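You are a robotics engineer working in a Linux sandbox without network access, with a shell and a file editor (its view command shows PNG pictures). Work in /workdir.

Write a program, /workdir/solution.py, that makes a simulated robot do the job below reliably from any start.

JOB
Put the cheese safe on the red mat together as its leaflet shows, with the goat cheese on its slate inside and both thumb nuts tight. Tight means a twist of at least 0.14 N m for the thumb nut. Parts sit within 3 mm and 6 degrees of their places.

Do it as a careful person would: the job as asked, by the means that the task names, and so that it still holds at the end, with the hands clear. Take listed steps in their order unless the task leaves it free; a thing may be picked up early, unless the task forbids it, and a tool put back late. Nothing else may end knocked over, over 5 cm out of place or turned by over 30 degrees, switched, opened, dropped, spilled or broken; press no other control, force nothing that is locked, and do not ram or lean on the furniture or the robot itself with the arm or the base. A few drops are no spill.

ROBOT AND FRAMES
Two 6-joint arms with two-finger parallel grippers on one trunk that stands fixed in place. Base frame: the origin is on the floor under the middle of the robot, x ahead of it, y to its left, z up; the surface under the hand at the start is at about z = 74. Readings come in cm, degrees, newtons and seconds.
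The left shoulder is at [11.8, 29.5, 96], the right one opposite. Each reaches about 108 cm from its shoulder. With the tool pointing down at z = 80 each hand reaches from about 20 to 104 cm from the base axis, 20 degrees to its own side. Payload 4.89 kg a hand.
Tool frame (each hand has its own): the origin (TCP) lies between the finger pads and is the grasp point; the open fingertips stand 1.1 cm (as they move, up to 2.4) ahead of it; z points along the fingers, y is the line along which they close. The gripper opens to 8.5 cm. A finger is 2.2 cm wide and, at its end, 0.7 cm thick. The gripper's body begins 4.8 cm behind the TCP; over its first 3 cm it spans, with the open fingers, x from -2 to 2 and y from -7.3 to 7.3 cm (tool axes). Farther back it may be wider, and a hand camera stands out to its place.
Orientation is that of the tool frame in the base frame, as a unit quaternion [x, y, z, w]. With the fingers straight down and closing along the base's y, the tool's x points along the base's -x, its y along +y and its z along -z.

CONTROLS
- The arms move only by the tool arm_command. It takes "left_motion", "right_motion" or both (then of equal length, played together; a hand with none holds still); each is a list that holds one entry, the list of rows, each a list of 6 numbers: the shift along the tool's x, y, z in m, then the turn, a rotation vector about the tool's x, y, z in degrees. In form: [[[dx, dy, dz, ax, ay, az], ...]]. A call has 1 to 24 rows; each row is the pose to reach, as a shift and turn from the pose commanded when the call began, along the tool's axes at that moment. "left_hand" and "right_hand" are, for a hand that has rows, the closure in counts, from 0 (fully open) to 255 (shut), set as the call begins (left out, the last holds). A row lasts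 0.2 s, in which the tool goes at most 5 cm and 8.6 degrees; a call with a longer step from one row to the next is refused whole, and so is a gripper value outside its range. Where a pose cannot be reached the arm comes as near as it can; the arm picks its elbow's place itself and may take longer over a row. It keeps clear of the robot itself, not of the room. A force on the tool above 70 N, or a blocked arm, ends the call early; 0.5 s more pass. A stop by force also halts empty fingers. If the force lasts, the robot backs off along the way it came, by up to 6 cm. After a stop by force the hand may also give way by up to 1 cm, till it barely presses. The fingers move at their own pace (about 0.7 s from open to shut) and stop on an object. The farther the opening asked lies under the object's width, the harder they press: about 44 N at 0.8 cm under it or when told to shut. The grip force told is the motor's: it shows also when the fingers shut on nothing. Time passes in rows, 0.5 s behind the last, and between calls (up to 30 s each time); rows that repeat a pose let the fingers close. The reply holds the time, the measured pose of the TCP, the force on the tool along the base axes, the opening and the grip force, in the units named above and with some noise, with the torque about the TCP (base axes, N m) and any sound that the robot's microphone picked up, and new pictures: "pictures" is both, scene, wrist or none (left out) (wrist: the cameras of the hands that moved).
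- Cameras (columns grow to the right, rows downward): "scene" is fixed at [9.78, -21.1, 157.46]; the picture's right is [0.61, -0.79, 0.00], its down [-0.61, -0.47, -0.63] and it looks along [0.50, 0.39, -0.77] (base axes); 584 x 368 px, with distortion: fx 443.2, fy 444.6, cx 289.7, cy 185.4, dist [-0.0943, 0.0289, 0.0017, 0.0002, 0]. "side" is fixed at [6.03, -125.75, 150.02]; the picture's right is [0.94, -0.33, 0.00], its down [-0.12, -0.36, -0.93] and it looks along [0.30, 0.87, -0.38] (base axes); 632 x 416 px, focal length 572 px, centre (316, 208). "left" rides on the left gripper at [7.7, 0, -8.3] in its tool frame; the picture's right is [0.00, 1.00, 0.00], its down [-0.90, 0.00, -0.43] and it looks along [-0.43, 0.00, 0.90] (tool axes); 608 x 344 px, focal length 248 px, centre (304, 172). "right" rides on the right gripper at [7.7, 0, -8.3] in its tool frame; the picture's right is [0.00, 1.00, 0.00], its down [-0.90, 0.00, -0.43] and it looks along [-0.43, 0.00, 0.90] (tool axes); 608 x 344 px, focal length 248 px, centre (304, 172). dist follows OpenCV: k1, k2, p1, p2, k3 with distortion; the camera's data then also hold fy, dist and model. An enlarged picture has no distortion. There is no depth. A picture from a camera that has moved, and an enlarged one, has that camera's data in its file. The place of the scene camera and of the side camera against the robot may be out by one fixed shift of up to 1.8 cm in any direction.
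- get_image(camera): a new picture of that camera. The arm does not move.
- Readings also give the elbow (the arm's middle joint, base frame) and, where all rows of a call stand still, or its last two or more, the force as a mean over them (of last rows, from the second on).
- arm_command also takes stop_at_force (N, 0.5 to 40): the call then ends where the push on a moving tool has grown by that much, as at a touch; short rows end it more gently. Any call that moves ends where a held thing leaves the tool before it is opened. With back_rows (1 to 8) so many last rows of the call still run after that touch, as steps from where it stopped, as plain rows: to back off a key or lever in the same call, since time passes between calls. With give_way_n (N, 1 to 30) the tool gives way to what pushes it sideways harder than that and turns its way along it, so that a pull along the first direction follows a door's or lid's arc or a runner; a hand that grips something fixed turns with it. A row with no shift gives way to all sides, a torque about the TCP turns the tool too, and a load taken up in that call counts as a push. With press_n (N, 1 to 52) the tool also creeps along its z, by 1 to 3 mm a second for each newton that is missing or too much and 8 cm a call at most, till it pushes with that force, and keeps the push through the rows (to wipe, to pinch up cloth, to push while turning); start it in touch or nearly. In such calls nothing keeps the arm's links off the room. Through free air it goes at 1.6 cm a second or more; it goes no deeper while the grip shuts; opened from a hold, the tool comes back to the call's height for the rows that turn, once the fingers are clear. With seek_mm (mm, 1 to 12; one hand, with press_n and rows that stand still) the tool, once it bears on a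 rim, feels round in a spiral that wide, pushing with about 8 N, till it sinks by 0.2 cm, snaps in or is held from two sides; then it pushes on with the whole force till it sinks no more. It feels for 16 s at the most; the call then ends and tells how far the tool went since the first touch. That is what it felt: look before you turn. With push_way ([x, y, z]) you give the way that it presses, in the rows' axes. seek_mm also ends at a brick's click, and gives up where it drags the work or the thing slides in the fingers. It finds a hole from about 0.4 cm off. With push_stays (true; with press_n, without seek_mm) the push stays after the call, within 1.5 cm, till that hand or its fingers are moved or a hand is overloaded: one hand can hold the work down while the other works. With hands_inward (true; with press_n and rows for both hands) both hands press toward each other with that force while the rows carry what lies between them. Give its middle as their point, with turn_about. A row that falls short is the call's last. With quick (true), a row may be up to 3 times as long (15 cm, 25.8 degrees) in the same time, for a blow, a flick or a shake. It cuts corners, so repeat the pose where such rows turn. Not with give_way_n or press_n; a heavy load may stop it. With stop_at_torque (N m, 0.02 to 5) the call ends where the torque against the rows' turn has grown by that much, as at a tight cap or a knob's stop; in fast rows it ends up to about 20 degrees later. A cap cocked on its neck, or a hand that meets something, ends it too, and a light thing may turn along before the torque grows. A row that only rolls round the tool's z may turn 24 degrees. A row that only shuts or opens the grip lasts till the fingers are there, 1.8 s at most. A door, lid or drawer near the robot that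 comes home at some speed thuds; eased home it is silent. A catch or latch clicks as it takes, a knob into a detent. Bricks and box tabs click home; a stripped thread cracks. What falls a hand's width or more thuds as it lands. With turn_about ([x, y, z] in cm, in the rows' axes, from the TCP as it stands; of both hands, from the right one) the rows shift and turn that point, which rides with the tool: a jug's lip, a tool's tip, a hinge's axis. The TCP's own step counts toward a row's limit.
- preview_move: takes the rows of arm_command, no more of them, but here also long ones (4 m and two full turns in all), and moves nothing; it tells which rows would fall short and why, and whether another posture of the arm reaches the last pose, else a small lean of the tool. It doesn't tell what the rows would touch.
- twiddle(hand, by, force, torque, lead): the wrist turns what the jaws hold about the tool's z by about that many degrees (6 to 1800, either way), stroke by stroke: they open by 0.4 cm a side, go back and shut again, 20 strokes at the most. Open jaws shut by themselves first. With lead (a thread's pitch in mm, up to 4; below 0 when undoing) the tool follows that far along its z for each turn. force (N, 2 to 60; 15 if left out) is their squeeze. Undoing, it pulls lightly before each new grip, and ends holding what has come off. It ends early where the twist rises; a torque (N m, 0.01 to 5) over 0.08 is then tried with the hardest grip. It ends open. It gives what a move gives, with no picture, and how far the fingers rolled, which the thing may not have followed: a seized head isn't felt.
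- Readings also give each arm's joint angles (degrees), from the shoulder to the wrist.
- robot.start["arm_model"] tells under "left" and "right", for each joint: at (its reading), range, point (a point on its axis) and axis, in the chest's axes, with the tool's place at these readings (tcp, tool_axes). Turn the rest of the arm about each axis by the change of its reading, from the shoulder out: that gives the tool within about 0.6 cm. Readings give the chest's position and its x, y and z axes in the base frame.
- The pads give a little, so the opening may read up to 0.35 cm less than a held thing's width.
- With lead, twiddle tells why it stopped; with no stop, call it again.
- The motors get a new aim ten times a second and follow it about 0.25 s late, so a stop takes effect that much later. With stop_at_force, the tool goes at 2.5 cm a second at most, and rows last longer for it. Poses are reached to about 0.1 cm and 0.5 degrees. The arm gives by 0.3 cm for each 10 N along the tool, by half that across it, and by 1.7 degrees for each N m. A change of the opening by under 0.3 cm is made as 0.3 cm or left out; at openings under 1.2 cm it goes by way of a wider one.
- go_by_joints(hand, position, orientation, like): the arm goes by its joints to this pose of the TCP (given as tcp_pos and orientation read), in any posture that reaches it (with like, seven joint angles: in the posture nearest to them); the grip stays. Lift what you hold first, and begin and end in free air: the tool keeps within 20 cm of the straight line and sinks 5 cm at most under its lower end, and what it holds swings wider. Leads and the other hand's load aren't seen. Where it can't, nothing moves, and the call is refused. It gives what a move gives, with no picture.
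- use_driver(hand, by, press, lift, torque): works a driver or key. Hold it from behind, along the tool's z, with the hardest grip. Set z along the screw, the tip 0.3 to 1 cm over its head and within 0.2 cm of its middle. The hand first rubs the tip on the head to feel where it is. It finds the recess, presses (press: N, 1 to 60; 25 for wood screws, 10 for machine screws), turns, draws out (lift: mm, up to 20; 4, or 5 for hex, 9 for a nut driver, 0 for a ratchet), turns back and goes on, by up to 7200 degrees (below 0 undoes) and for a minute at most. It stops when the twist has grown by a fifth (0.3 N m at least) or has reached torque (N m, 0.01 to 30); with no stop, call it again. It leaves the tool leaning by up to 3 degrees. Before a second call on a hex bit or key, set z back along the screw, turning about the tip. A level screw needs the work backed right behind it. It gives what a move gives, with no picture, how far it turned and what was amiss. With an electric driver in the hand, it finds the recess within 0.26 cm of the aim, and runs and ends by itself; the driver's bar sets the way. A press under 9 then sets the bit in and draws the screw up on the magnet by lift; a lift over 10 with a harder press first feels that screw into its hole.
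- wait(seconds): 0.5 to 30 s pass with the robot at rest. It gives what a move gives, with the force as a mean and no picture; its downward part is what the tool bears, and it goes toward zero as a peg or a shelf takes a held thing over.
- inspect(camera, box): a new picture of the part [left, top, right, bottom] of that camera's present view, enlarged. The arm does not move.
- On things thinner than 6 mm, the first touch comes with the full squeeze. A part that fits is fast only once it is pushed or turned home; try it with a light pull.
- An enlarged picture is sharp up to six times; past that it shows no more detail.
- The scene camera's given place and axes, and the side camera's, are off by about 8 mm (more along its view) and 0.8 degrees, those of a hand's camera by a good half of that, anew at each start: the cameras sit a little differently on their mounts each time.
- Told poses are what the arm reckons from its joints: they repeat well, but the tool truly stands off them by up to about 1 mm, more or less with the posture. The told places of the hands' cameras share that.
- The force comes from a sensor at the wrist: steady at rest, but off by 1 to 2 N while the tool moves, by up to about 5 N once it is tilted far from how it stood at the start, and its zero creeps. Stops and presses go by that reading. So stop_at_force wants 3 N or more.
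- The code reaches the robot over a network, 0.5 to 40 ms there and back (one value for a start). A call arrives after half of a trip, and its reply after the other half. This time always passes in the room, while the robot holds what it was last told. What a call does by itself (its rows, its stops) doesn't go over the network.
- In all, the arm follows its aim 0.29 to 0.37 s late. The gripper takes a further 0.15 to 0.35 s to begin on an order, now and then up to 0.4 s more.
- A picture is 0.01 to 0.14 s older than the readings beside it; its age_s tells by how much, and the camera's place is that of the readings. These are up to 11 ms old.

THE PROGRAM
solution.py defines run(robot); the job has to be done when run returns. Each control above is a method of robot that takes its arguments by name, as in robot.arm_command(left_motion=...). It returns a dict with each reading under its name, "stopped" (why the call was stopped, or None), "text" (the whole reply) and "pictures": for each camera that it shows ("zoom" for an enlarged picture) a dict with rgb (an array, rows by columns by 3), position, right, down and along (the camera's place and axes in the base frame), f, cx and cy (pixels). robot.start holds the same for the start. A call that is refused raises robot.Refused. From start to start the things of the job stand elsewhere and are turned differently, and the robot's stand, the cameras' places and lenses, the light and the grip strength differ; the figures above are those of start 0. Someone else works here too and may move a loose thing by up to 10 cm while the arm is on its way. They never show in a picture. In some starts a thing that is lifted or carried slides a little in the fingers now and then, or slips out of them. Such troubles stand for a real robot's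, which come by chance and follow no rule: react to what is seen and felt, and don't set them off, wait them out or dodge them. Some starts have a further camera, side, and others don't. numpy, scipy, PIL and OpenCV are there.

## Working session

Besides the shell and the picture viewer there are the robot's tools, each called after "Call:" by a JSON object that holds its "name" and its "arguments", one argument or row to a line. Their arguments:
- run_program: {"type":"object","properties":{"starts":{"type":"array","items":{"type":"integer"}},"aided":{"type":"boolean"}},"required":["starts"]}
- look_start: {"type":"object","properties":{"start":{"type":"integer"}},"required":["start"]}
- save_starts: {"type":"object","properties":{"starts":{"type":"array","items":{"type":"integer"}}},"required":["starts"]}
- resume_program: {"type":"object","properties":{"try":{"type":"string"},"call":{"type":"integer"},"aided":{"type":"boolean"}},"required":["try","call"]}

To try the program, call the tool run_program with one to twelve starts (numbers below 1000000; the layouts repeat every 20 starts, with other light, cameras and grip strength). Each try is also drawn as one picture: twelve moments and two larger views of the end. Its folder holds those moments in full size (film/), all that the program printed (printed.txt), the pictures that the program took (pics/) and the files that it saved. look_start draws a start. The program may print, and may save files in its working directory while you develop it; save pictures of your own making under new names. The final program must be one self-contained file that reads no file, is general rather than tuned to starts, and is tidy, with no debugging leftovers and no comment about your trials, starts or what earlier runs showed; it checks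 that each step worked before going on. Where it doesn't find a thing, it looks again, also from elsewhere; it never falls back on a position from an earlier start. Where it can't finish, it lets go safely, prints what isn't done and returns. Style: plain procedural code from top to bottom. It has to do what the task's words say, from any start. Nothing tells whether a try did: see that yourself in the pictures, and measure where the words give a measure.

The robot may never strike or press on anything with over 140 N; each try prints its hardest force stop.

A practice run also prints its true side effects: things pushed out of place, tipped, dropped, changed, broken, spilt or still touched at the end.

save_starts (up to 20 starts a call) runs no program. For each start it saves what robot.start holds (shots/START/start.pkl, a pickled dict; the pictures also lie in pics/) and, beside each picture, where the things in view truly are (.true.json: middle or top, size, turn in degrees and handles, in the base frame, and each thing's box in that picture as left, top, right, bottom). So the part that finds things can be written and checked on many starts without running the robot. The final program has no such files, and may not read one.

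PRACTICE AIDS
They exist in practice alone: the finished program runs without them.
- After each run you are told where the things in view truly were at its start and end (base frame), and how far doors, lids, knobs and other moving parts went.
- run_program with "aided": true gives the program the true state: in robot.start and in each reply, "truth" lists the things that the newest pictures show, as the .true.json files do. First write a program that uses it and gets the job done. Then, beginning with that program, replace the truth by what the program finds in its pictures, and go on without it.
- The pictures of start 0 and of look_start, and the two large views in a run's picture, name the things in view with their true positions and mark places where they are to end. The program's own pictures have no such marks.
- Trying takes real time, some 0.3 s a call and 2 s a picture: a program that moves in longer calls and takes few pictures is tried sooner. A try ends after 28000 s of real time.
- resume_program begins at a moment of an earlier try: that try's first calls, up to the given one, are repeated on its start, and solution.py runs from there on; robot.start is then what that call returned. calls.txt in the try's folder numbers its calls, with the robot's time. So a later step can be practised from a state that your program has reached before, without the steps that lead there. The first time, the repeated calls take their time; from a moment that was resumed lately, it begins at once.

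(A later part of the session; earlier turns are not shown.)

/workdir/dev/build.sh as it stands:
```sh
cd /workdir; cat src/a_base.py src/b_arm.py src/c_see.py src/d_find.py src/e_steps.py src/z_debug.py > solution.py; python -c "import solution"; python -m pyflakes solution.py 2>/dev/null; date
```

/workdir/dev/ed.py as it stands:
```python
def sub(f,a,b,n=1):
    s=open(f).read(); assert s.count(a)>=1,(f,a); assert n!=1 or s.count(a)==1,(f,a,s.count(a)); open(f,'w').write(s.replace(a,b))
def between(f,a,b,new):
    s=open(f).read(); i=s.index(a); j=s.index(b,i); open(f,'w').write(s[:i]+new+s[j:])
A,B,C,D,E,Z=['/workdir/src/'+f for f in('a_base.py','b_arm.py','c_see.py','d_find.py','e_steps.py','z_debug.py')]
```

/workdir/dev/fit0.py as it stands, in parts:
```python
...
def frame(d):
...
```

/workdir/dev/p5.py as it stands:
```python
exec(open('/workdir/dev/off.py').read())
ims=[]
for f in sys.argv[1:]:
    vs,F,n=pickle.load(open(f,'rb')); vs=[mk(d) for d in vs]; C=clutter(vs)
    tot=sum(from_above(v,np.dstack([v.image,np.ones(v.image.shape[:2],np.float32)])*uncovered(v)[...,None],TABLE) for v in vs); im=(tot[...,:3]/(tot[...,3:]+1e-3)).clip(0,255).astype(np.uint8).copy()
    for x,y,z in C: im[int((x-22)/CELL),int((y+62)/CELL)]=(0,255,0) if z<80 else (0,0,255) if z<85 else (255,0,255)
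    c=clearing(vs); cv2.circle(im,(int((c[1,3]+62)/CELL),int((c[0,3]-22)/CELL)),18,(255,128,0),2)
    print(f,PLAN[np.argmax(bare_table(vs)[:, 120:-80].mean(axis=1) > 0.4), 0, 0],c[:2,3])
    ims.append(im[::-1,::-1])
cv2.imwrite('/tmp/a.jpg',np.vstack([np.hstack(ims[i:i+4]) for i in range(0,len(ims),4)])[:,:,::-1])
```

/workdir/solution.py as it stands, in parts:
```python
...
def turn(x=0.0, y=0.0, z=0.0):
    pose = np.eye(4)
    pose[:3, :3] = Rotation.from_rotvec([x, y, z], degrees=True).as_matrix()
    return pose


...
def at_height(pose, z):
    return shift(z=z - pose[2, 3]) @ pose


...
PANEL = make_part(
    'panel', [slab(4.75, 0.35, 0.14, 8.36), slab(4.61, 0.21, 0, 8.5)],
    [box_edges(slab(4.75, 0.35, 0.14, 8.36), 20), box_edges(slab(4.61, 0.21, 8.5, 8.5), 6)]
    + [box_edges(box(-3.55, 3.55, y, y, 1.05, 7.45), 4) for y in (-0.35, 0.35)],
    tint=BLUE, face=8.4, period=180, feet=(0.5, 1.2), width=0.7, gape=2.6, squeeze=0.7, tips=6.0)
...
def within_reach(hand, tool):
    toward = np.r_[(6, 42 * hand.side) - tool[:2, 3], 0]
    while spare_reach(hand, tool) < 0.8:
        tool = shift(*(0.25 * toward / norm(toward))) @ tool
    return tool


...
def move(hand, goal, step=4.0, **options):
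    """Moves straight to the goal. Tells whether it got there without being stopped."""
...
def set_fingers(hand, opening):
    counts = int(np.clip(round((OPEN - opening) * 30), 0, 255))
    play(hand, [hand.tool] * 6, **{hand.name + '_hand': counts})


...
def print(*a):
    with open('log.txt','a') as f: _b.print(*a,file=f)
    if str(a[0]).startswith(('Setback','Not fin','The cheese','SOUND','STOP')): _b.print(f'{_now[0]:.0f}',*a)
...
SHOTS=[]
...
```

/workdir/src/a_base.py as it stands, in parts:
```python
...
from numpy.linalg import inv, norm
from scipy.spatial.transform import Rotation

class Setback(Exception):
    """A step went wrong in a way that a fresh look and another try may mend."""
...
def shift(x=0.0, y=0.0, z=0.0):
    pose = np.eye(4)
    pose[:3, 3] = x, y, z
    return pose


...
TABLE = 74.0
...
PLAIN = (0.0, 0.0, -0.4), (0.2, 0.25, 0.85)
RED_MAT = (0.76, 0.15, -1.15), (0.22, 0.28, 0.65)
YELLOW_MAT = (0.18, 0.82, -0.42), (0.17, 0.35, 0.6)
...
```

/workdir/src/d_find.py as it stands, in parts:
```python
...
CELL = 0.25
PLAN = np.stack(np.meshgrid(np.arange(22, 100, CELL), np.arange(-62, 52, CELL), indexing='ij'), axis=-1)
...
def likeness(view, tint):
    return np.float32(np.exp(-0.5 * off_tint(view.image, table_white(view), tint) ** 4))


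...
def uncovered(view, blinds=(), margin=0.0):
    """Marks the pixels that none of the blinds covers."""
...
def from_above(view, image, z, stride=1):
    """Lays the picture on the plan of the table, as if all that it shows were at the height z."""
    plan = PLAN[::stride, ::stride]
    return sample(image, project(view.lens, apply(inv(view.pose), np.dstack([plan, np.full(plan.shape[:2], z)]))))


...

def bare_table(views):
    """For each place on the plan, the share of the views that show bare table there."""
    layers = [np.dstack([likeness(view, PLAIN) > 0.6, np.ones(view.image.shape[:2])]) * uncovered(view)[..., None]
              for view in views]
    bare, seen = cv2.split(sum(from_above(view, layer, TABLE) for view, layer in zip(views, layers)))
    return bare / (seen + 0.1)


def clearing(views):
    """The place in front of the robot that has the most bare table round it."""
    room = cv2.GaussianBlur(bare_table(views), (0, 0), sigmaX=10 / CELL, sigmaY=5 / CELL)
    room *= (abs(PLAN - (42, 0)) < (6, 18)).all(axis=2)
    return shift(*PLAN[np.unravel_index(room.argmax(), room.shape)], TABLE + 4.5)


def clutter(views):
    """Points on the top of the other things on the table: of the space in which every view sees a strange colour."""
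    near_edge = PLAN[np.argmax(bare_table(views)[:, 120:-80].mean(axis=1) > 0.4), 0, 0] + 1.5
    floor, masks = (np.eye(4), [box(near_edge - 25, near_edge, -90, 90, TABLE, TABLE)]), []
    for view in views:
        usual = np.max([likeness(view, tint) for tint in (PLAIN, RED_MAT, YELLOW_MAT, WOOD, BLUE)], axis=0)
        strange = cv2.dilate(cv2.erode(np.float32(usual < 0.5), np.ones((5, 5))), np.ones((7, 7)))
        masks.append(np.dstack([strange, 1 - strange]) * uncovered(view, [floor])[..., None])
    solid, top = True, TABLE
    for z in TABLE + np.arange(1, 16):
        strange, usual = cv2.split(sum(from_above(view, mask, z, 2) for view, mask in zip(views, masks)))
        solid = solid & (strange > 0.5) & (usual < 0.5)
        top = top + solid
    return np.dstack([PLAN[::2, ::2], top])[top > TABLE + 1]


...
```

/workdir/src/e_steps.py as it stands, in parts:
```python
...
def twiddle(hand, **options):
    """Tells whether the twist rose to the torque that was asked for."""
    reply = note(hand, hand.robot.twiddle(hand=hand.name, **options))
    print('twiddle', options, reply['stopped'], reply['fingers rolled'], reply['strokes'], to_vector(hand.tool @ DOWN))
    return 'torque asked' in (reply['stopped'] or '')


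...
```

View /tmp/a.jpg

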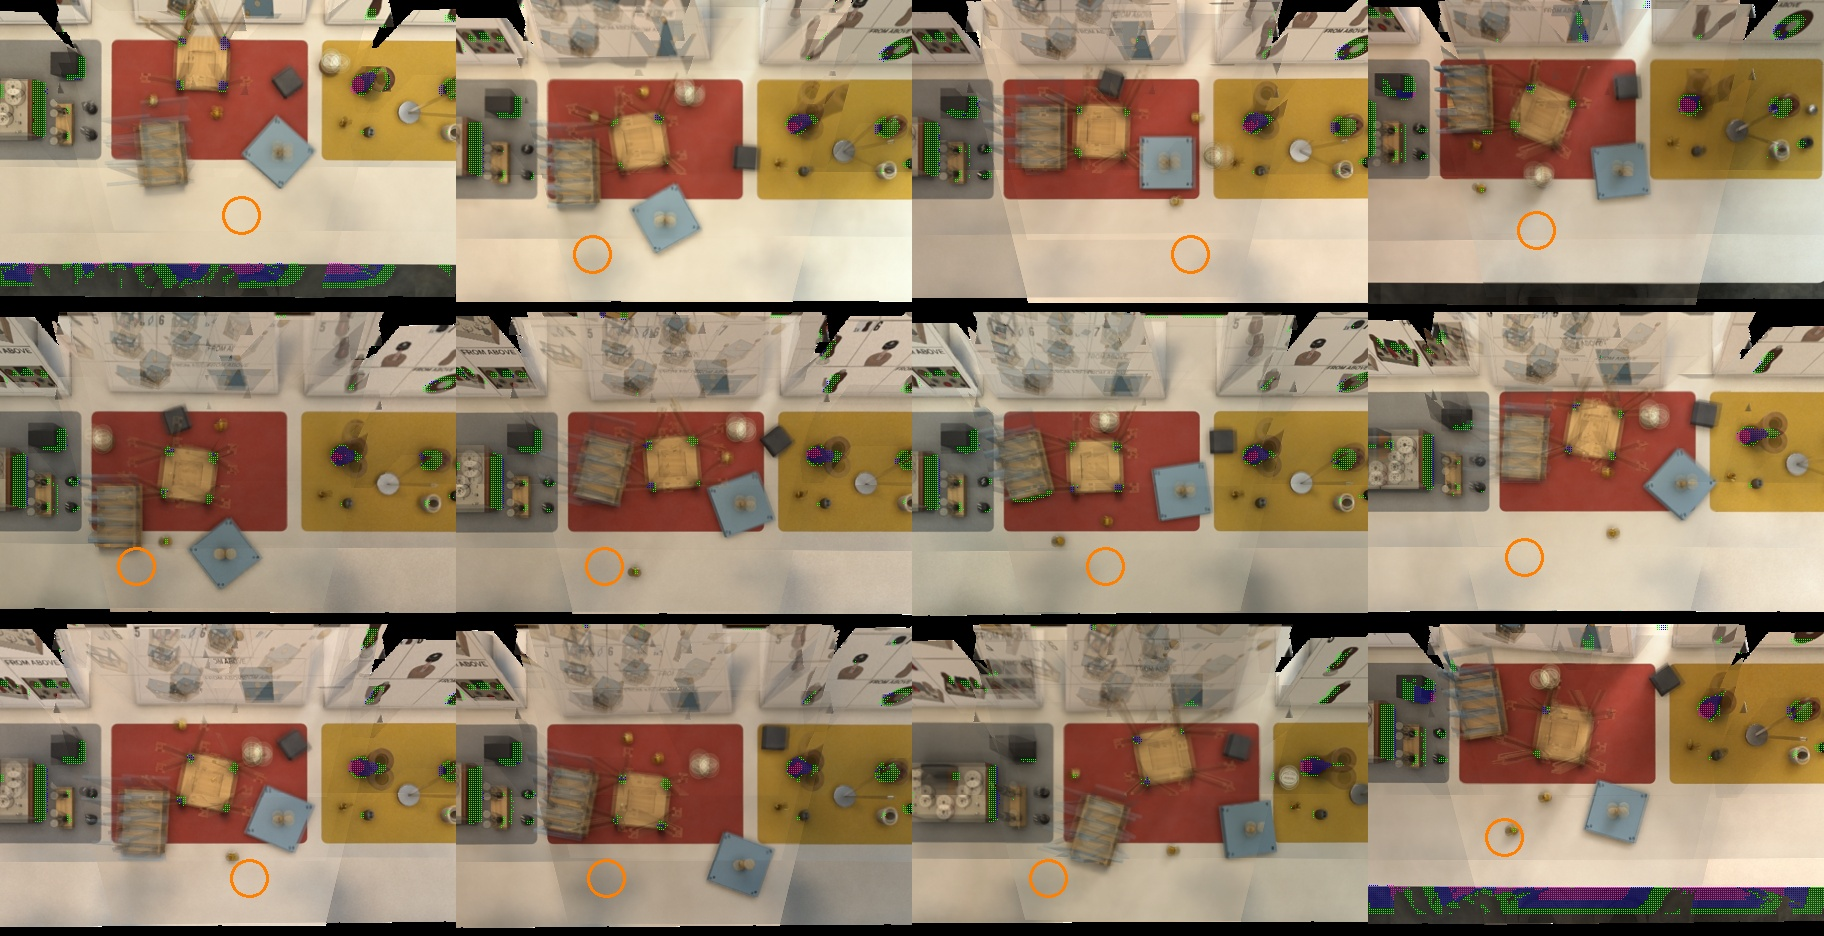

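```bash
cd /workdir; cat > /tmp/e1.py <<'EOF'
exec(open('dev/ed.py').read())
sub(A,"from scipy.spatial.transform","from scipy.ndimage import distance_transform_edt\nfrom scipy.spatial.transform")
sub(A,"RED_MAT = ","BARE = (0.0, 0.0, -0.15), (0.17, 0.22, 0.6)\nRED_MAT = ")
between(D,"def bare_table(views):","def clutter(views):",'''def bare_table(views):
    """Marks the places on the plan at which most views show bare table."""
    return sum(from_above(view, (likeness(view, BARE) - 0.5) * uncovered(view), TABLE) for view in views) > 0


def clearing(views):
    """The place in front of the robot that has the most bare table round it, above all to either side."""
    room = np.minimum(distance_transform_edt(bare_table(views), (CELL, 0.6 * CELL)), 10)
    room = (room - 0.05 * norm(PLAN - (44, 0), axis=2)) * (abs(PLAN - (42, 0)) < (8, 20)).all(axis=2)
    return shift(*PLAN[np.unravel_index(room.argmax(), room.shape)], TABLE + 4.5)


''')
EOF
python /tmp/e1.py; sed -i 's/    c=clearing(vs);/    im[~bare_table(vs)]\/\/=2; c=clearing(vs);/' dev/p5.py
python dev/p5.py runs/039_start5{6,7,8,9}/survey2.pkl runs/036_start4{0,1,2,3,4,5}/survey2.pkl runs/036_start5{0,1}/survey2.pkl
```

```text
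runs/039_start56/survey2.pkl 25.75 [44.  0.]
runs/039_start57/survey2.pkl 24.5 [34.75 18.25]
runs/039_start58/survey2.pkl 24.5 [40.25  0.  ]
runs/039_start59/survey2.pkl 23.75 [41.    0.75]
runs/036_start40/survey2.pkl 25.0 [34.25 13.  ]
runs/036_start41/survey2.pkl 24.5 [ 34.25 -10.75]
runs/036_start42/survey2.pkl 24.75 [35.  0.]
runs/036_start43/survey2.pkl 25.25 [38.25  5.5 ]
runs/036_start44/survey2.pkl 24.5 [34.25  4.75]
runs/036_start45/survey2.pkl 24.5 [35.    5.75]
runs/036_start50/survey2.pkl 25.5 [34.25 -8.5 ]
runs/036_start51/survey2.pkl 34.0 [41.75  4.5 ]
```

View /tmp/a.jpg

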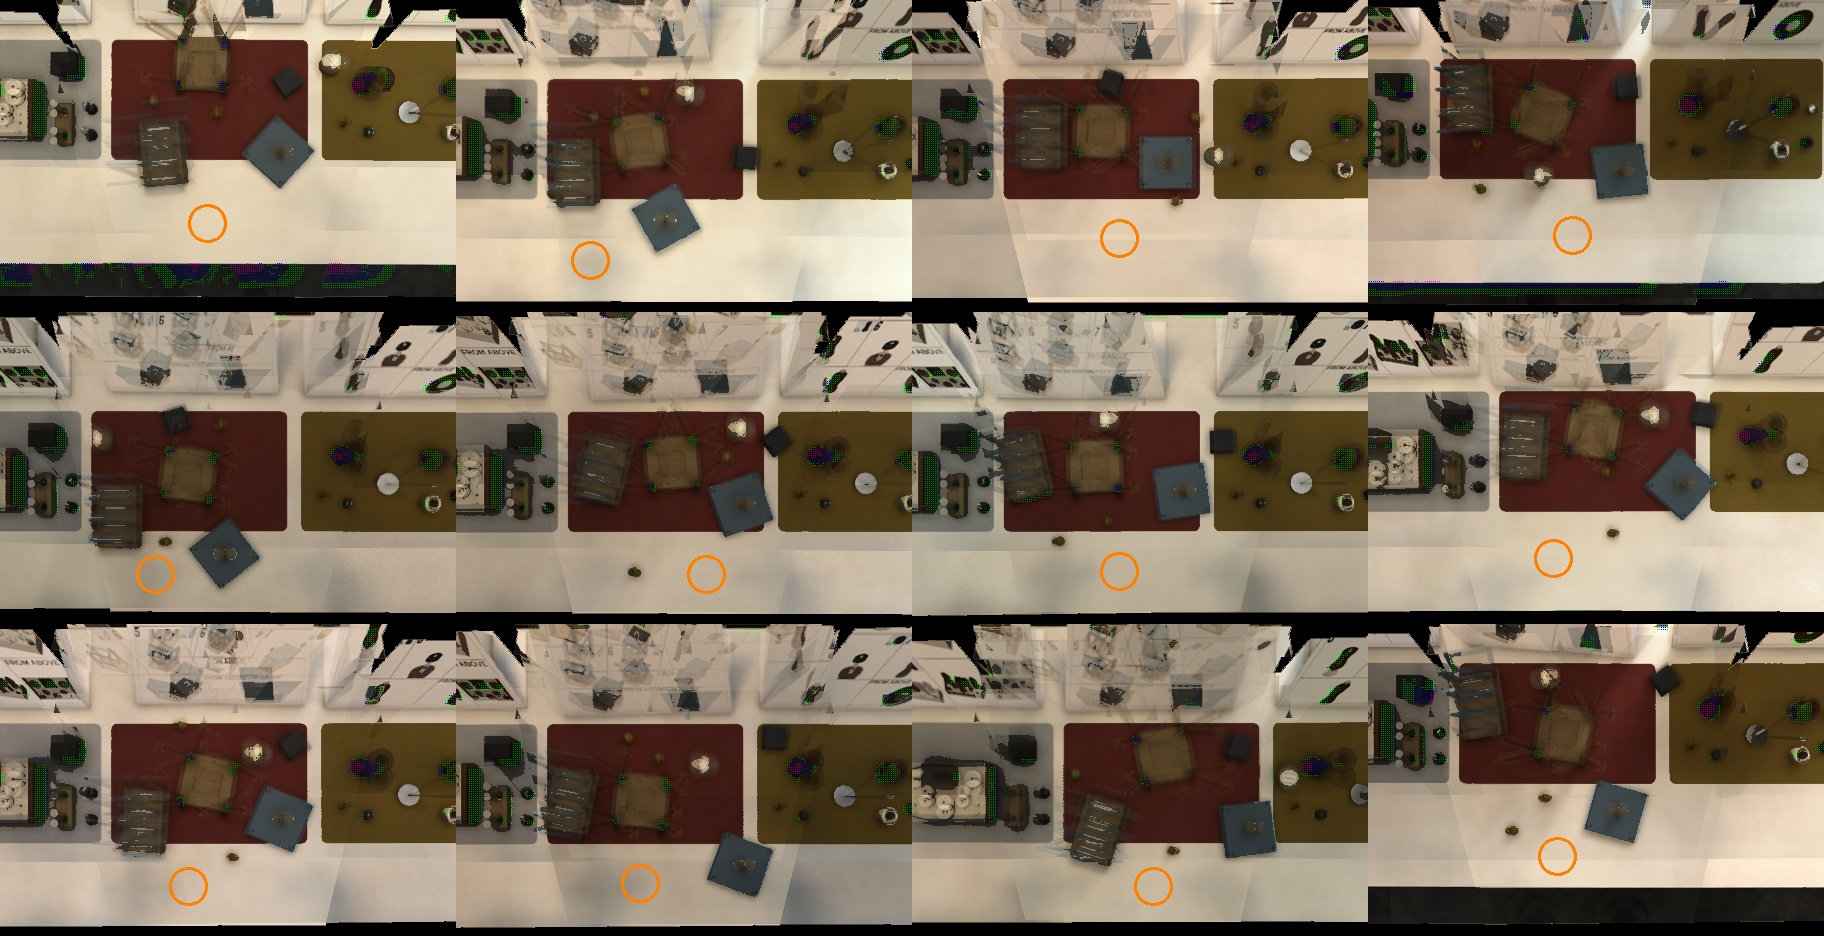

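```bash
cd /workdir; cat > /tmp/e1.py <<'EOF'
exec(open('dev/ed.py').read())
between(D,"def bare_table(views):","def clutter(views):",'''def bare_table(views):
    """Marks the places on the plan at which most views show the bare table or the red mat."""
    votes = [(np.maximum(likeness(view, BARE), likeness(view, RED_MAT)) - 0.5) * uncovered(view) for view in views]
    votes = sum(from_above(view, vote, TABLE) for view, vote in zip(views, votes))
    return cv2.medianBlur(votes, 5) > 0.2


def clearing(views):
    """The place in front of the robot that has the most bare table round it, above all to either side."""
    room = np.minimum(distance_transform_edt(bare_table(views), (CELL, 0.6 * CELL)), 10)
    room = (room - 0.05 * norm(PLAN - (44, 0), axis=2)) * (abs(PLAN - (43, 0)) < (9, 20)).all(axis=2)
    return shift(*PLAN[np.unravel_index(room.argmax(), room.shape)], TABLE + 4.5)


''')
EOF
python /tmp/e1.py; 
python dev/p5.py runs/039_start5{6,7,8,9}/survey2.pkl runs/036_start4{0,1,2,3,4,5}/survey2.pkl runs/036_start5{0,1}/survey2.pkl
```

```text
runs/039_start56/survey2.pkl 34.0 [44.  0.]
runs/039_start57/survey2.pkl 24.75 [34.5 18.5]
runs/039_start58/survey2.pkl 24.5 [43.25  0.5 ]
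runs/039_start59/survey2.pkl 29.25 [41.   0.5]
runs/036_start40/survey2.pkl 25.0 [34.25 13.  ]
runs/036_start41/survey2.pkl 24.75 [ 34.5  -10.75]
runs/036_start42/survey2.pkl 24.75 [36.5 -1. ]
runs/036_start43/survey2.pkl 25.25 [38.25  5.5 ]
runs/036_start44/survey2.pkl 24.75 [34.25  4.75]
runs/036_start45/survey2.pkl 24.5 [38.  6.]
runs/036_start50/survey2.pkl 25.5 [34.25 -8.5 ]
runs/036_start51/survey2.pkl 34.0 [42.  5.]
```

View /tmp/a.jpg

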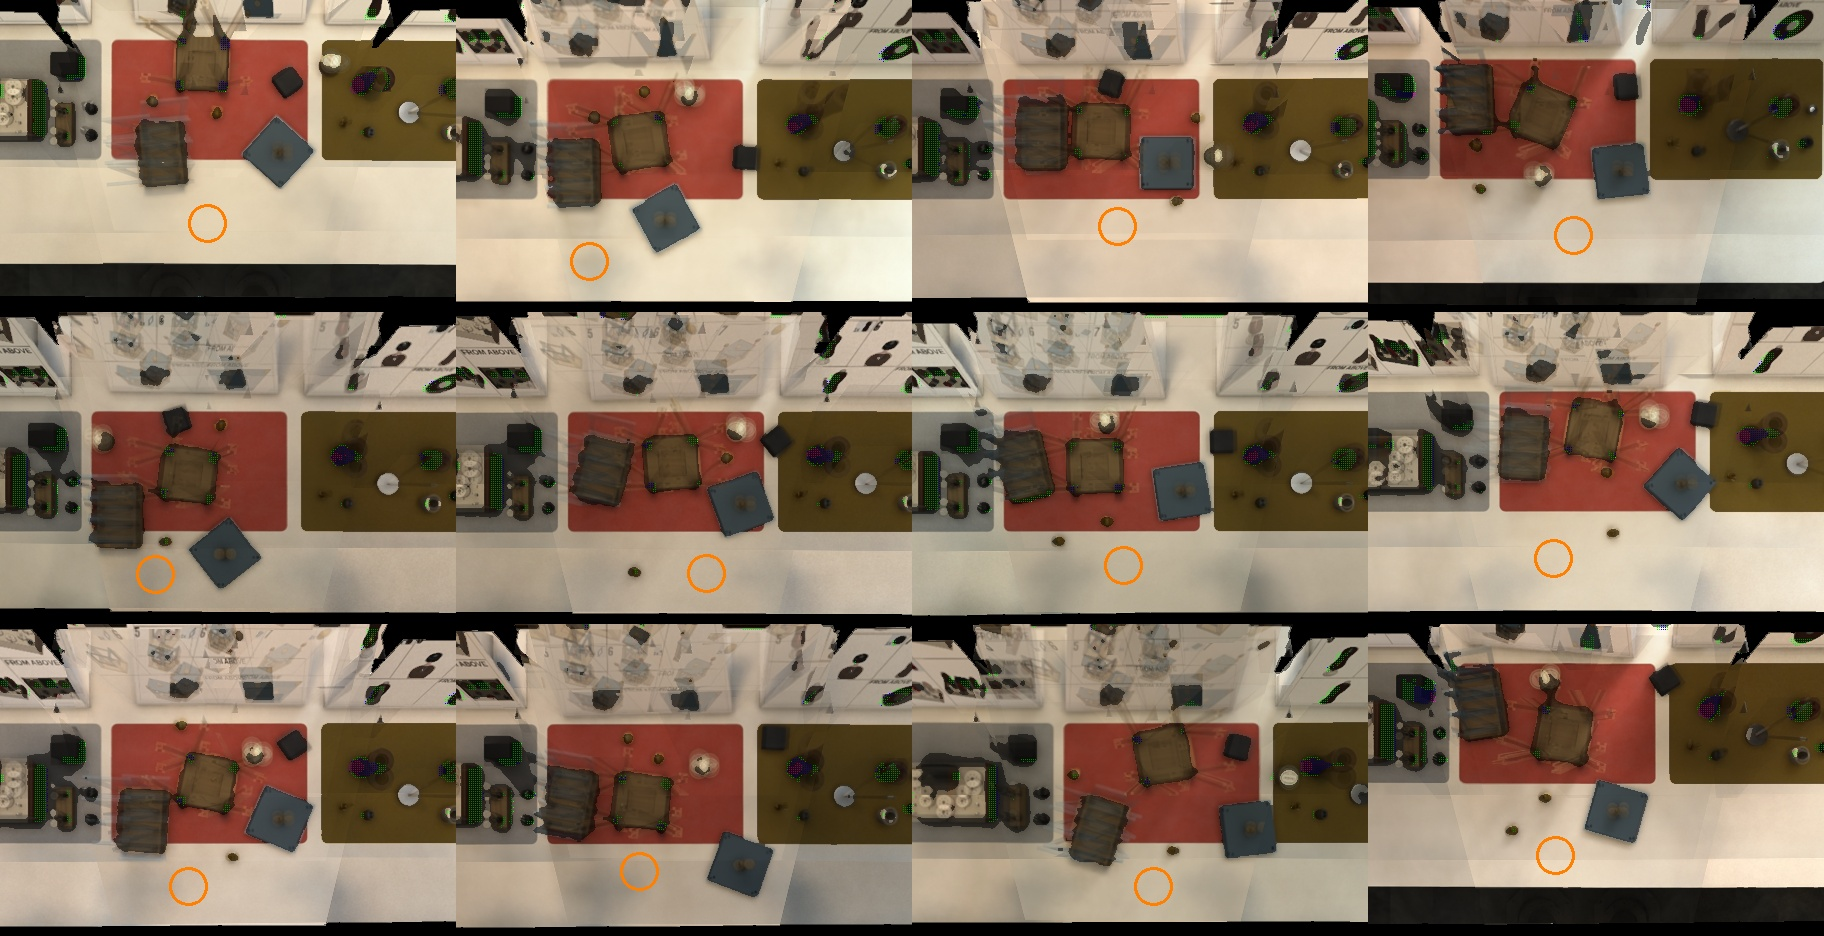

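```bash
cd /workdir; cat > /tmp/e1.py <<'EOF'
exec(open('dev/ed.py').read())
sub(E,"""    return 'torque asked' in (reply['stopped'] or '')""","""    if 'nothing' in (reply['stopped'] or ''):
        raise Setback('the fingers have come off the thumb nut')
    return 'torque asked' in (reply['stopped'] or '')""")
EOF
python /tmp/e1.py; grep -h "twiddle" runs/039_start57/log.txt | cut -c1-220 | head -20; for f in $(grep -l "slipped" runs/0[23]*/log.txt); do echo == $f; grep -B2 "slipped" $f | cut -c1-170; done; head -c 1500 runs/039_start56/calls.txt
```

```text
twiddle {'by': 1800, 'force': 15, 'torque': 0.06, 'lead': 1.0} None 1050.0 7 [  70.71    1.12   88.16   -0.86   -1.03 -170.82]
twiddle {'by': 1800, 'force': 15, 'torque': 0.06, 'lead': 1.0} the grip shut on nothing 720.0 5 [70.58  1.21 88.39 -1.38  0.11  9.53]
twiddle {'by': 1800, 'force': 15, 'torque': 0.06, 'lead': 1.0} the jaws are shut, and hold nothing 0.0 0 [70.59  1.21 88.39 -1.38  0.11  9.53]
twiddle {'by': 1800, 'force': 15, 'torque': 0.06, 'lead': 1.0} the jaws are shut, and hold nothing 0.0 0 [70.59  1.21 88.39 -1.38  0.11  9.53]
twiddle {'by': 1800, 'force': 15, 'torque': 0.06, 'lead': 1.0} the jaws are shut, and hold nothing 0.0 0 [70.59  1.21 88.39 -1.38  0.11  9.53]
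twiddle {'by': 1800, 'force': 15, 'torque': 0.06, 'lead': 1.0} the twist at the wrist rose to the torque asked for 351.0 5 [ 70.51   0.95  87.78  -1.18   0.12 -46.67]
twiddle {'by': 200, 'torque': 0.2} the twist at the wrist rose to the torque asked for 8.0 2 [ 70.5    0.94  87.79  -1.31  -0.12 -56.97]
twiddle {'by': 1800, 'force': 15, 'torque': 0.06, 'lead': 1.0} None 1050.0 7 [  58.38   10.3    87.97   -1.56    0.17 -172.65]
twiddle {'by': 1800, 'force': 15, 'torque': 0.06, 'lead': 1.0} None 900.0 6 [  58.32   10.38   87.75   -0.69    0.86 -172.54]
twiddle {'by': 1800, 'force': 15, 'torque': 0.06, 'lead': 1.0} the twist at the wrist rose to the torque asked for 201.0 4 [ 58.27  10.41  87.77   0.69   0.81 -20.15]
twiddle {'by': 200, 'torque': 0.2} the twist at the wrist rose to the torque asked for 8.0 2 [ 58.27  10.42  87.78   0.58   0.81 -32.99]
== runs/036_start43/log.txt
  [011 t=206 cheese 1.00/1.00 n=108 [ 73.02 -18.46  74.01   0.03  -0.     0.  ]]
STOP 220.6 stopped in row 5 (right hand): the held thing left the tool; the commanded pose is now the measured one [73.09, -18.52, 87.07]
Setback: the cheese slipped out of the fingers
--
SOUND 574.3 thud
STOP 574.3 stopped in row 6 (left hand): the held thing left the tool; the commanded pose is now the measured one [72.48, 12.04, 94.06]
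Setback: the panel slipped out of the fingers
== runs/036_start50/log.txt
SOUND 231.4 thud
STOP 231.4 stopped in row 9 (right hand): the held thing left the tool; the commanded pose is now the measured one [66.93, -11.01, 93.05]
Setback: the cheese slipped out of the fingers
== runs/039_start56/log.txt
SOUND 439.9 thud
STOP 439.9 stopped in row 4 (left hand): the held thing left the tool; the commanded pose is now the measured one [54.98, 10.49, 97.54]
Setback: the panel slipped out of the fingers
== runs/039_start58/log.txt
lowered True [ 0.03  0.02  7.88 -0.3  -0.17 -0.1 ]
STOP 324.5 stopped in row 11 (left hand): the held thing left the tool; the commanded pose is now the measured one [72.18, 4.07, 87.55]
Setback: the panel slipped out of the fingers
1 2.3 s arm_command
2 5.1 s arm_command
3 8.0 s arm_command
4 8.0 s get_image
5 10.1 s arm_command
6 10.1 s get_image
7 12.0 s arm_command
8 12.0 s get_image
9 15.9 s arm_command
10 18.5 s arm_command
11 18.6 s get_image
12 20.6 s arm_command
13 20.7 s get_image
14 22.5 s arm_command
15 22.6 s get_image
16 26.3 s arm_command
17 32.6 s arm_command
18 35.0 s arm_command
19 35.0 s inspect
20 38.0 s arm_command
21 38.1 s inspect
22 41.1 s arm_command
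23 41.1 s inspect
24 44.3 s arm_command
25 44.4 s inspect
26 47.4 s arm_command
27 47.4 s inspect
28 50.4 s arm_command
29 50.4 s inspect
30 53.5 s arm_command
31 53.5 s inspect
32 55.3 s arm_command
33 59.8 s arm_command
34 64.2 s arm_command
35 66.7 s arm_command
36 66.7 s inspect
37 69.8 s arm_command
38 69.8 s inspect
39 72.9 s arm_command
40 72.9 s inspect
41 76.3 s arm_command
42 76.3 s inspect
43 79.3 s arm_command
44 79.3 s inspect
45 82.4 s arm_command
46 82.4 s inspect
47 85.4 s arm_command
48 85.5 s inspect
49 87.3 s arm_command
50 92.5 s arm_command
51 96.9 s arm_command
52 96.9 s get_image
53 101.2 s arm_command
54 104.1 s arm_command
55 104.1 s get_image
56 106.2 s arm_command
57 106.2 s get_image
58 108.3 s arm_command
59 108.3 s get_image
60 112.2 s arm_command
61 114.8 s arm_command
62 114.8 s get_image
63 116.7 s arm_command
64 116.7 s get_image
65 118.6 s arm_command
66 118.6 s get_image
67 122.3 s arm_command
68 133.1 s arm_command
69 136.7 s arm_command
70 141.6 s arm_command
71 141.6 s inspect
72 146.7 s arm_com
```

```bash
cd /workdir; cat > dev/x14.py <<'EOF'

# experiment: the program itself lets one panel fall, to exercise the recovery
SEED=0
_fetch=fetch; _dropped=[]
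def fetch(job,part,seat):
    rng=np.random.default_rng(int(abs(job.hands[0].mount[0,3])*1e6)+SEED)
    k=2+rng.integers(4); z=rng.uniform(88,101); 
    if part is not PANEL or _dropped or len(job.done)<k: return _fetch(job,part,seat)
    global rise
    _rise=rise
    def r(hand):
        if not hand.part: return _rise(hand)
        _dropped.append(1)
        move(hand,within_reach(hand,at_height(hand.tool,min(z,97.5))),2.5)
        if z>97.5:
            d=job.frame[:2,3]-hand.tool[:2,3]; move(hand,shift(*(d*(z-97.5)/5))@hand.tool@turn(z=rng.uniform(-40,40)))
        hand.part=None; set_fingers(hand,1.6); hand.robot.wait(seconds=2)
        raise Setback(f'(test) dropped panel {k-2} from z {z:.1f}')
    rise=r
    try: return _fetch(job,part,seat)
    finally: rise=_rise
_take=take_hold; SHOTS=[]
def take_hold(job,hand,hold):
    try: _take(job,hand,hold)
    finally:
        SHOTS.append(hand.robot.get_image(camera='scene')['pictures']['scene']['rgb']); print('  took',_now[0],hand.reply[hand.name+'_joint angles'],hand.opening)
        cv2.imwrite(f'take{len(SHOTS)}.jpg',SHOTS[-1][:,:,::-1])
EOF
sh dev/build.sh; cat dev/x14.py >> solution.py; python -c "import solution"
```

```text
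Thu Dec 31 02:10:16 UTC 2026
```

Call:
{"name": "run_program", "arguments": {
  "starts": [100,101,102,103,104,105]
}}

```text
start 100: the program ran to its end; ended at 1585 s after 564 calls; force stops 0; side effects: none; picture: runs/050_start100/film.png
truly, at the start (base frame, cm): cheese safe frame middle [59.1, 4.6, 79.7], turned -97.0 degrees; cheese slate middle [72.5, 7.5, 74.6], turned 19.0 degrees; goat cheese box middle [67.3, 25.4, 75.4], turned 100.0 degrees; gauze panel middle [42.4, 21.6, 78.7], turned -90.0 degrees; gauze panel middle [46.6, 21.6, 78.7], turned -90.0 degrees; gauze panel middle [50.8, 21.6, 78.7], turned -90.0 degrees; gauze panel middle [55.0, 21.6, 78.7], turned -90.0 degrees; cheese safe roof middle [39.5, -4.3, 75.6], turned -142.0 degrees; thumb nut middle [42.5, 10.0, 74.8], turned 132.0 degrees; thumb nut middle [71.2, -3.4, 74.8], turned 21.0 degrees; small valve middle [57.0, 40.0, 77.7], turned -40.0 degrees; small valve middle [51.0, 40.0, 77.7], turned -125.0 degrees; transformer cover middle [68.0, 38.5, 76.3], turned -90.0 degrees; short valve holder middle [54.0, 40.0, 74.8], turned -90.0 degrees; control knob middle [57.5, 33.7, 74.9], turned -130.0 degrees; control knob middle [51.0, 33.7, 74.9], turned -30.0 degrees
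truly, at the end (base frame, cm): cheese safe frame middle [59.4, 5.0, 79.7], turned -102.0 degrees; cheese slate middle [59.4, 5.0, 75.4], turned 78.0 degrees; goat cheese box middle [59.4, 5.0, 77.5], turned 117.0 degrees; gauze panel middle [64.5, 3.9, 79.4], turned -102.0 degrees; gauze panel middle [54.3, 6.2, 79.4], turned -102.0 degrees; gauze panel middle [60.5, 10.1, 79.4], turned 168.0 degrees; gauze panel middle [58.3, -0.1, 79.4], turned -12.0 degrees; cheese safe roof middle [59.5, 5.1, 85.4], turned -102.0 degrees; thumb nut middle [63.5, -1.4, 85.5], turned 71.0 degrees; thumb nut middle [55.3, 11.4, 85.5], turned -19.0 degrees; small valve middle [51.0, 40.0, 77.7], turned -125.0 degrees; grinding ring middle [52.0, -55.0, 74.9], turned -90.0 degrees; small valve middle [57.0, 40.0, 77.7], turned -40.0 degrees; grinder spindle middle [57.0, -45.0, 80.7], turned -90.0 degrees; valve amplifier middle [57.5, 55.0, 78.3], turned -90.0 degrees; short valve holder middle [54.0, 40.0, 74.8], turned -90.0 degrees
292 SOUND 292.5 thud
292 Setback: (test) dropped panel 0 from z 97.6
1580 The cheese safe is together and both thumb nuts are tight.

start 101: the program ran to its end; ended at 1905 s after 738 calls; force stops 0; side effects: valve amp leaflet was pushed out of place; picture: runs/050_start101/film.png
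truly, at the start (base frame, cm): cheese safe frame middle [62.1, -2.0, 79.7], turned -85.0 degrees; cheese slate middle [67.4, -27.7, 74.6], turned -142.0 degrees; goat cheese box middle [70.2, -18.1, 75.4], turned -33.0 degrees; gauze panel middle [54.1, 16.2, 78.7], turned -104.0 degrees; gauze panel middle [58.2, 15.2, 78.7], turned -104.0 degrees; gauze panel middle [62.2, 14.2, 78.7], turned -104.0 degrees; gauze panel middle [66.3, 13.2, 78.7], turned -104.0 degrees; cheese safe roof middle [51.8, -19.0, 75.6], turned -160.0 degrees; thumb nut middle [63.3, -15.4, 74.8], turned -63.0 degrees; thumb nut middle [35.0, 7.0, 74.8], turned -9.0 degrees; grinder body middle [64.0, -38.5, 78.3], turned -90.0 degrees; grinder spring middle [54.0, -33.5, 75.0], turned -90.0 degrees; grinding cone middle [52.0, -40.0, 74.9], turned -90.0 degrees; leaflet middle [88.4, -50.0, 87.3], turned -90.0 degrees; grinder spindle middle [57.0, -50.0, 80.7], turned -90.0 degrees; panel holder middle [60.2, 14.7, 74.8], turned -104.0 degrees
truly, at the end (base frame, cm): cheese safe frame middle [62.2, -1.8, 79.7], turned -89.0 degrees; cheese slate middle [62.3, -1.7, 75.4], turned -89.0 degrees; goat cheese box middle [62.2, -1.7, 77.5], turned -42.0 degrees; gauze panel middle [62.3, -7.0, 79.4], turned 1.0 degrees; gauze panel middle [62.2, 3.5, 79.4], turned -179.0 degrees; gauze panel middle [67.5, -1.7, 79.4], turned 90.0 degrees; gauze panel middle [57.0, -1.8, 79.4], turned -89.0 degrees; cheese safe roof middle [62.2, -1.8, 85.4], turned -179.0 degrees; thumb nut middle [67.7, -7.1, 85.5], turned -125.0 degrees; thumb nut middle [56.8, 3.6, 85.5], turned 9.0 degrees; small valve middle [51.0, 35.0, 77.7], turned -125.0 degrees; grinding cone middle [52.0, -40.0, 74.9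], turned -90.0 degrees; grinder spindle middle [57.0, -50.0, 80.7], turned -90.0 degrees; valve amplifier middle [57.5, 50.0, 78.3], turned -90.0 degrees; grinding ring middle [52.0, -60.0, 74.9], turned -90.0 degrees; small valve middle [57.0, 35.0, 77.7], turned -40.0 degrees
444 Setback: (test) dropped panel 2 from z 100.0
877 Setback: no panel is to be seen
1046 Setback: no panel is to be seen
1900 The cheese safe is together and both thumb nuts are tight.

start 102: the program ran to its end; ended at 1696 s after 647 calls; force stops 0; side effects: none; picture: runs/050_start102/film.png
truly, at the start (base frame, cm): cheese safe frame middle [61.2, 6.0, 79.7], turned -88.0 degrees; cheese slate middle [67.3, -25.2, 74.6], turned -178.0 degrees; goat cheese box middle [72.2, 3.3, 75.4], turned 76.0 degrees; gauze panel middle [55.0, 21.8, 78.7], turned -77.0 degrees; gauze panel middle [59.0, 22.8, 78.7], turned -77.0 degrees; gauze panel middle [63.1, 23.7, 78.7], turned -77.0 degrees; gauze panel middle [67.2, 24.7, 78.7], turned -77.0 degrees; cheese safe roof middle [55.0, -15.4, 75.6], turned -171.0 degrees; thumb nut middle [47.5, 3.1, 74.8], turned -98.0 degrees; thumb nut middle [42.7, 14.8, 74.8], turned -163.0 degrees; small valve middle [57.0, 40.0, 77.7], turned -40.0 degrees; small valve middle [51.0, 40.0, 77.7], turned -125.0 degrees; control knob middle [57.5, 33.7, 74.9], turned -130.0 degrees; transformer cover middle [68.0, 38.5, 76.3], turned -90.0 degrees; control knob middle [51.0, 33.7, 74.9], turned -30.0 degrees; panel holder middle [61.1, 23.2, 74.8], turned -77.0 degrees
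truly, at the end (base frame, cm): cheese safe frame middle [61.1, 6.0, 79.7], turned -89.0 degrees; cheese slate middle [61.1, 6.0, 75.4], turned 91.0 degrees; goat cheese box middle [61.1, 6.0, 77.5], turned 100.0 degrees; gauze panel middle [61.2, 0.8, 79.4], turned 1.0 degrees; gauze panel middle [66.3, 6.1, 79.4], turned -89.0 degrees; gauze panel middle [61.0, 11.2, 79.4], turned 1.0 degrees; gauze panel middle [55.9, 5.9, 79.4], turned -89.0 degrees; cheese safe roof middle [61.1, 6.1, 85.4], turned -179.0 degrees; thumb nut middle [55.6, 11.3, 85.5], turned -67.0 degrees; thumb nut middle [66.5, 0.6, 85.5], turned -168.0 degrees; small valve middle [51.0, 40.0, 77.7], turned -125.0 degrees; grinding ring middle [52.0, -55.0, 74.9], turned -90.0 degrees; small valve middle [57.0, 40.0, 77.7], turned -40.0 degrees; grinder spindle middle [57.0, -45.0, 80.7], turned -90.0 degrees; valve amplifier middle [57.5, 55.0, 78.3], turned -90.0 degrees; short valve holder middle [54.0, 40.0, 74.8], turned -90.0 degrees
291 SOUND 290.6 thud
291 Setback: (test) dropped panel 0 from z 96.1
1312 Setback: the thumb nut is not where it seemed to be
1691 The cheese safe is together and both thumb nuts are tight.

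start 103: the program ran to its end; ended at 2238 s after 894 calls; force stops 2, the hardest at 90 N; side effects: none; picture: runs/050_start103/film.png
truly, at the start (base frame, cm): cheese safe frame middle [70.2, -4.5, 79.7], turned 170.0 degrees; cheese slate middle [74.0, -31.8, 74.6], turned 170.0 degrees; goat cheese box middle [73.1, -18.5, 75.4], turned -124.0 degrees; gauze panel middle [59.8, 13.0, 78.7], turned -94.0 degrees; gauze panel middle [63.9, 12.7, 78.7], turned -94.0 degrees; gauze panel middle [68.1, 12.4, 78.7], turned -94.0 degrees; gauze panel middle [72.3, 12.2, 78.7], turned -94.0 degrees; cheese safe roof middle [56.7, -25.9, 75.6], turned 48.0 degrees; thumb nut middle [59.7, -7.9, 74.8], turned -118.0 degrees; thumb nut middle [44.7, -9.1, 74.8], turned 41.0 degrees; small valve middle [56.0, 30.0, 77.7], turned -125.0 degrees; small valve middle [62.0, 30.0, 77.7], turned -40.0 degrees; short valve holder middle [59.0, 30.0, 74.8], turned -90.0 degrees; control knob middle [56.0, 23.7, 74.9], turned -30.0 degrees; control knob middle [62.5, 23.7, 74.9], turned -130.0 degrees; transformer cover middle [73.0, 28.5, 76.3], turned -90.0 degrees
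truly, at the end (base frame, cm): cheese safe frame middle [70.2, -4.5, 79.7], turned 169.0 degrees; cheese slate middle [70.2, -4.5, 75.4], turned 169.0 degrees; goat cheese box middle [70.2, -4.5, 77.5], turned -179.0 degrees; gauze panel middle [65.0, -3.5, 79.4], turned -102.0 degrees; gauze panel middle [69.1, -9.6, 79.4], turned 168.0 degrees; gauze panel middle [75.3, -5.5, 79.4], turned -102.0 degrees; gauze panel middle [71.2, 0.6, 79.4], turned 169.0 degrees; cheese safe roof middle [70.2, -4.5, 85.4], turned -11.0 degrees; thumb nut middle [63.8, -8.7, 85.5], turned -161.0 degrees; thumb nut middle [76.6, -0.3, 85.5], turned 59.0 degrees; grinding cone middle [57.0, -45.0, 74.9], turned -90.0 degrees; small valve middle [56.0, 30.0, 77.7], turned -125.0 degrees; valve amplifier middle [62.5, 45.0, 78.3], turned -90.0 degrees; grinder spring middle [59.0, -38.5, 75.0], turned -90.0 degrees; grinder spindle middle [62.0, -55.0, 80.7], turned -90.0 degrees; grinding ring middle [57.0, -65.0, 74.9], turned -90.0 degrees
374 SOUND 374.4 thud
374 Setback: (test) dropped panel 1 from z 100.5
645 STOP 645.3 stopped in row 2 (left hand): the force on the tool passed its limit at 90 N (the readings are from after the stop); the commanded pose is now the mea [69.29, 9.49, 78.79]
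656 Setback: the fingers did not close on the panel
820 Setback: the fingers did not close on the panel
935 STOP 934.9 stopped in row 2 (left hand): the force on the tool passed its limit at 70 N (the readings are from after the stop); the commanded pose is now the mea [68.64, 9.38, 78.82]
945 Setback: the fingers did not close on the panel
1080 Setback: the fingers did not close on the panel
2233 The cheese safe is together and both thumb nuts are tight.

start 104: the program ran to its end; ended at 2126 s after 1007 calls; force stops 0; side effects: none; picture: runs/050_start104/film.png
truly, at the start (base frame, cm): cheese safe frame middle [60.2, -0.1, 79.7], turned -102.0 degrees; cheese slate middle [69.5, -21.1, 74.6], turned 34.0 degrees; goat cheese box middle [67.2, -11.8, 75.4], turned -179.0 degrees; gauze panel middle [44.5, 15.8, 78.7], turned -93.0 degrees; gauze panel middle [48.7, 15.5, 78.7], turned -93.0 degrees; gauze panel middle [52.8, 15.3, 78.7], turned -93.0 degrees; gauze panel middle [57.0, 15.1, 78.7], turned -93.0 degrees; cheese safe roof middle [51.1, -17.8, 75.6], turned -23.0 degrees; thumb nut middle [41.7, -6.1, 74.8], turned -112.0 degrees; thumb nut middle [74.3, 6.5, 74.8], turned 73.0 degrees; small valve middle [57.0, 35.0, 77.7], turned -40.0 degrees; small valve middle [51.0, 35.0, 77.7], turned -125.0 degrees; control knob middle [57.5, 28.7, 74.9], turned -130.0 degrees; transformer cover middle [68.0, 33.5, 76.3], turned -90.0 degrees; control knob middle [51.0, 28.7, 74.9], turned -30.0 degrees; short valve holder middle [54.0, 35.0, 74.8], turned -90.0 degrees
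truly, at the end (base frame, cm): cheese safe frame middle [60.2, -0.1, 79.7], turned -102.0 degrees; cheese slate middle [60.2, -0.2, 75.4], turned 78.0 degrees; goat cheese box middle [60.2, -0.1, 77.5], turned 99.0 degrees; gauze panel middle [65.3, -1.2, 79.4], turned -102.0 degrees; gauze panel middle [61.2, 5.0, 79.4], turned -11.0 degrees; gauze panel middle [55.1, 0.9, 79.4], turned -102.0 degrees; gauze panel middle [59.2, -5.3, 79.4], turned -11.0 degrees; cheese safe roof middle [60.3, -0.2, 85.4], turned -11.0 degrees; thumb nut middle [64.4, -6.5, 85.5], turned -176.0 degrees; thumb nut middle [27.1, 34.8, 75.1], turned 102.0 degrees; small valve middle [51.0, 35.0, 77.7], turned -125.0 degrees; grinding cone middle [52.0, -40.0, 74.9], turned -90.0 degrees; valve amplifier middle [57.5, 50.0, 78.3], turned -90.0 degrees; grinder spindle middle [57.0, -50.0, 80.7], turned -90.0 degrees; grinding ring middle [52.0, -60.0, 74.9], turned -90.0 degrees; small valve middle [57.0, 35.0, 77.7], turned -40.0 degrees
295 SOUND 294.7 thud
295 Setback: (test) dropped panel 0 from z 96.7
889 Setback: the panel does not go into its place
1547 STOP 1546.7 stopped in row 4 (left hand): the held thing left the tool; the commanded pose is now the measured one [74.18, 6.62, 85.71]
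1547 Setback: the thumb nut slipped out of the fingers
1696 Setback: the thumb nut does not sit in its place
1764 Setback: the thumb nut is not where it seemed to be
1835 Setback: the thumb nut is not where it seemed to be
1906 Setback: the thumb nut is not where it seemed to be
1977 Setback: the thumb nut is not where it seemed to be
2049 Setback: the thumb nut is not where it seemed to be
2119 Setback: the thumb nut is not where it seemed to be
2126 Not finished: eight tries at one step failed. Still to be fitted: thumb nut

start 105: the program ran to its end; ended at 2084 s after 886 calls; force stops 0; side effects: none; picture: runs/050_start105/film.png
truly, at the start (base frame, cm): cheese safe frame middle [55.8, 5.3, 79.7], turned -96.0 degrees; cheese slate middle [71.2, -27.3, 74.6], turned 86.0 degrees; goat cheese box middle [64.6, -9.7, 75.4], turned -130.0 degrees; gauze panel middle [49.4, 23.8, 78.7], turned -101.0 degrees; gauze panel middle [53.5, 23.0, 78.7], turned -101.0 degrees; gauze panel middle [57.7, 22.3, 78.7], turned -101.0 degrees; gauze panel middle [61.8, 21.5, 78.7], turned -101.0 degrees; cheese safe roof middle [39.9, -18.9, 75.6], turned 70.0 degrees; thumb nut middle [66.0, 1.2, 74.8], turned 59.0 degrees; thumb nut middle [71.1, 8.7, 74.8], turned -75.0 degrees; small valve middle [57.0, 40.0, 77.7], turned -40.0 degrees; transformer cover middle [68.0, 38.5, 76.3], turned -90.0 degrees; small valve middle [51.0, 40.0, 77.7], turned -125.0 degrees; control knob middle [57.5, 33.7, 74.9], turned -130.0 degrees; short valve holder middle [54.0, 40.0, 74.8], turned -90.0 degrees; control knob middle [51.0, 33.7, 74.9], turned -30.0 degrees
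truly, at the end (base frame, cm): cheese safe frame middle [55.7, 5.3, 79.7], turned -97.0 degrees; cheese slate middle [55.7, 5.3, 75.4], turned 172.0 degrees; goat cheese box middle [56.1, 5.1, 77.5], turned -125.0 degrees; gauze panel middle [50.5, 6.0, 79.4], turned 83.0 degrees; gauze panel middle [55.0, 0.1, 79.4], turned 173.0 degrees; gauze panel middle [60.9, 4.6, 79.4], turned 83.0 degrees; gauze panel middle [56.4, 10.5, 79.4], turned -8.0 degrees; cheese safe roof middle [55.6, 5.3, 85.4], turned 83.0 degrees; thumb nut middle [51.0, 11.4, 85.5], turned -112.0 degrees; thumb nut middle [60.3, -0.7, 85.5], turned 36.0 degrees; small valve middle [51.0, 40.0, 77.7], turned -125.0 degrees; grinding ring middle [52.0, -55.0, 74.9], turned -90.0 degrees; small valve middle [57.0, 40.0, 77.7], turned -40.0 degrees; grinder spindle middle [57.0, -45.0, 80.7], turned -90.0 degrees; short valve holder middle [54.0, 40.0, 74.8], turned -90.0 degrees; valve amplifier middle [57.5, 55.0, 78.3], turned -90.0 degrees
159 STOP 159.2 stopped in row 4 (right hand): the held thing left the tool; the commanded pose is now the measured one [71.34, -27.28, 85.85]
159 Setback: the slate slipped out of the fingers
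475 SOUND 475.4 thud
475 Setback: (test) dropped panel 1 from z 98.7
1042 SOUND 1041.8 thud
1042 STOP 1041.8 stopped in row 9 (left hand): the held thing left the tool; the commanded pose is now the measured one [66.04, 1.28, 94.04]
1042 Setback: the thumb nut slipped out of the fingers
1425 Setback: the thumb nut is not where it seemed to be
1507 Setback: the hand met something on its way down to the thumb nut
1580 Setback: the thumb nut is not where it seemed to be
1661 Setback: the hand met something on its way down to the thumb nut
1738 Setback: the thumb nut is not where it seemed to be
2079 The cheese safe is together and both thumb nuts are tight.
```

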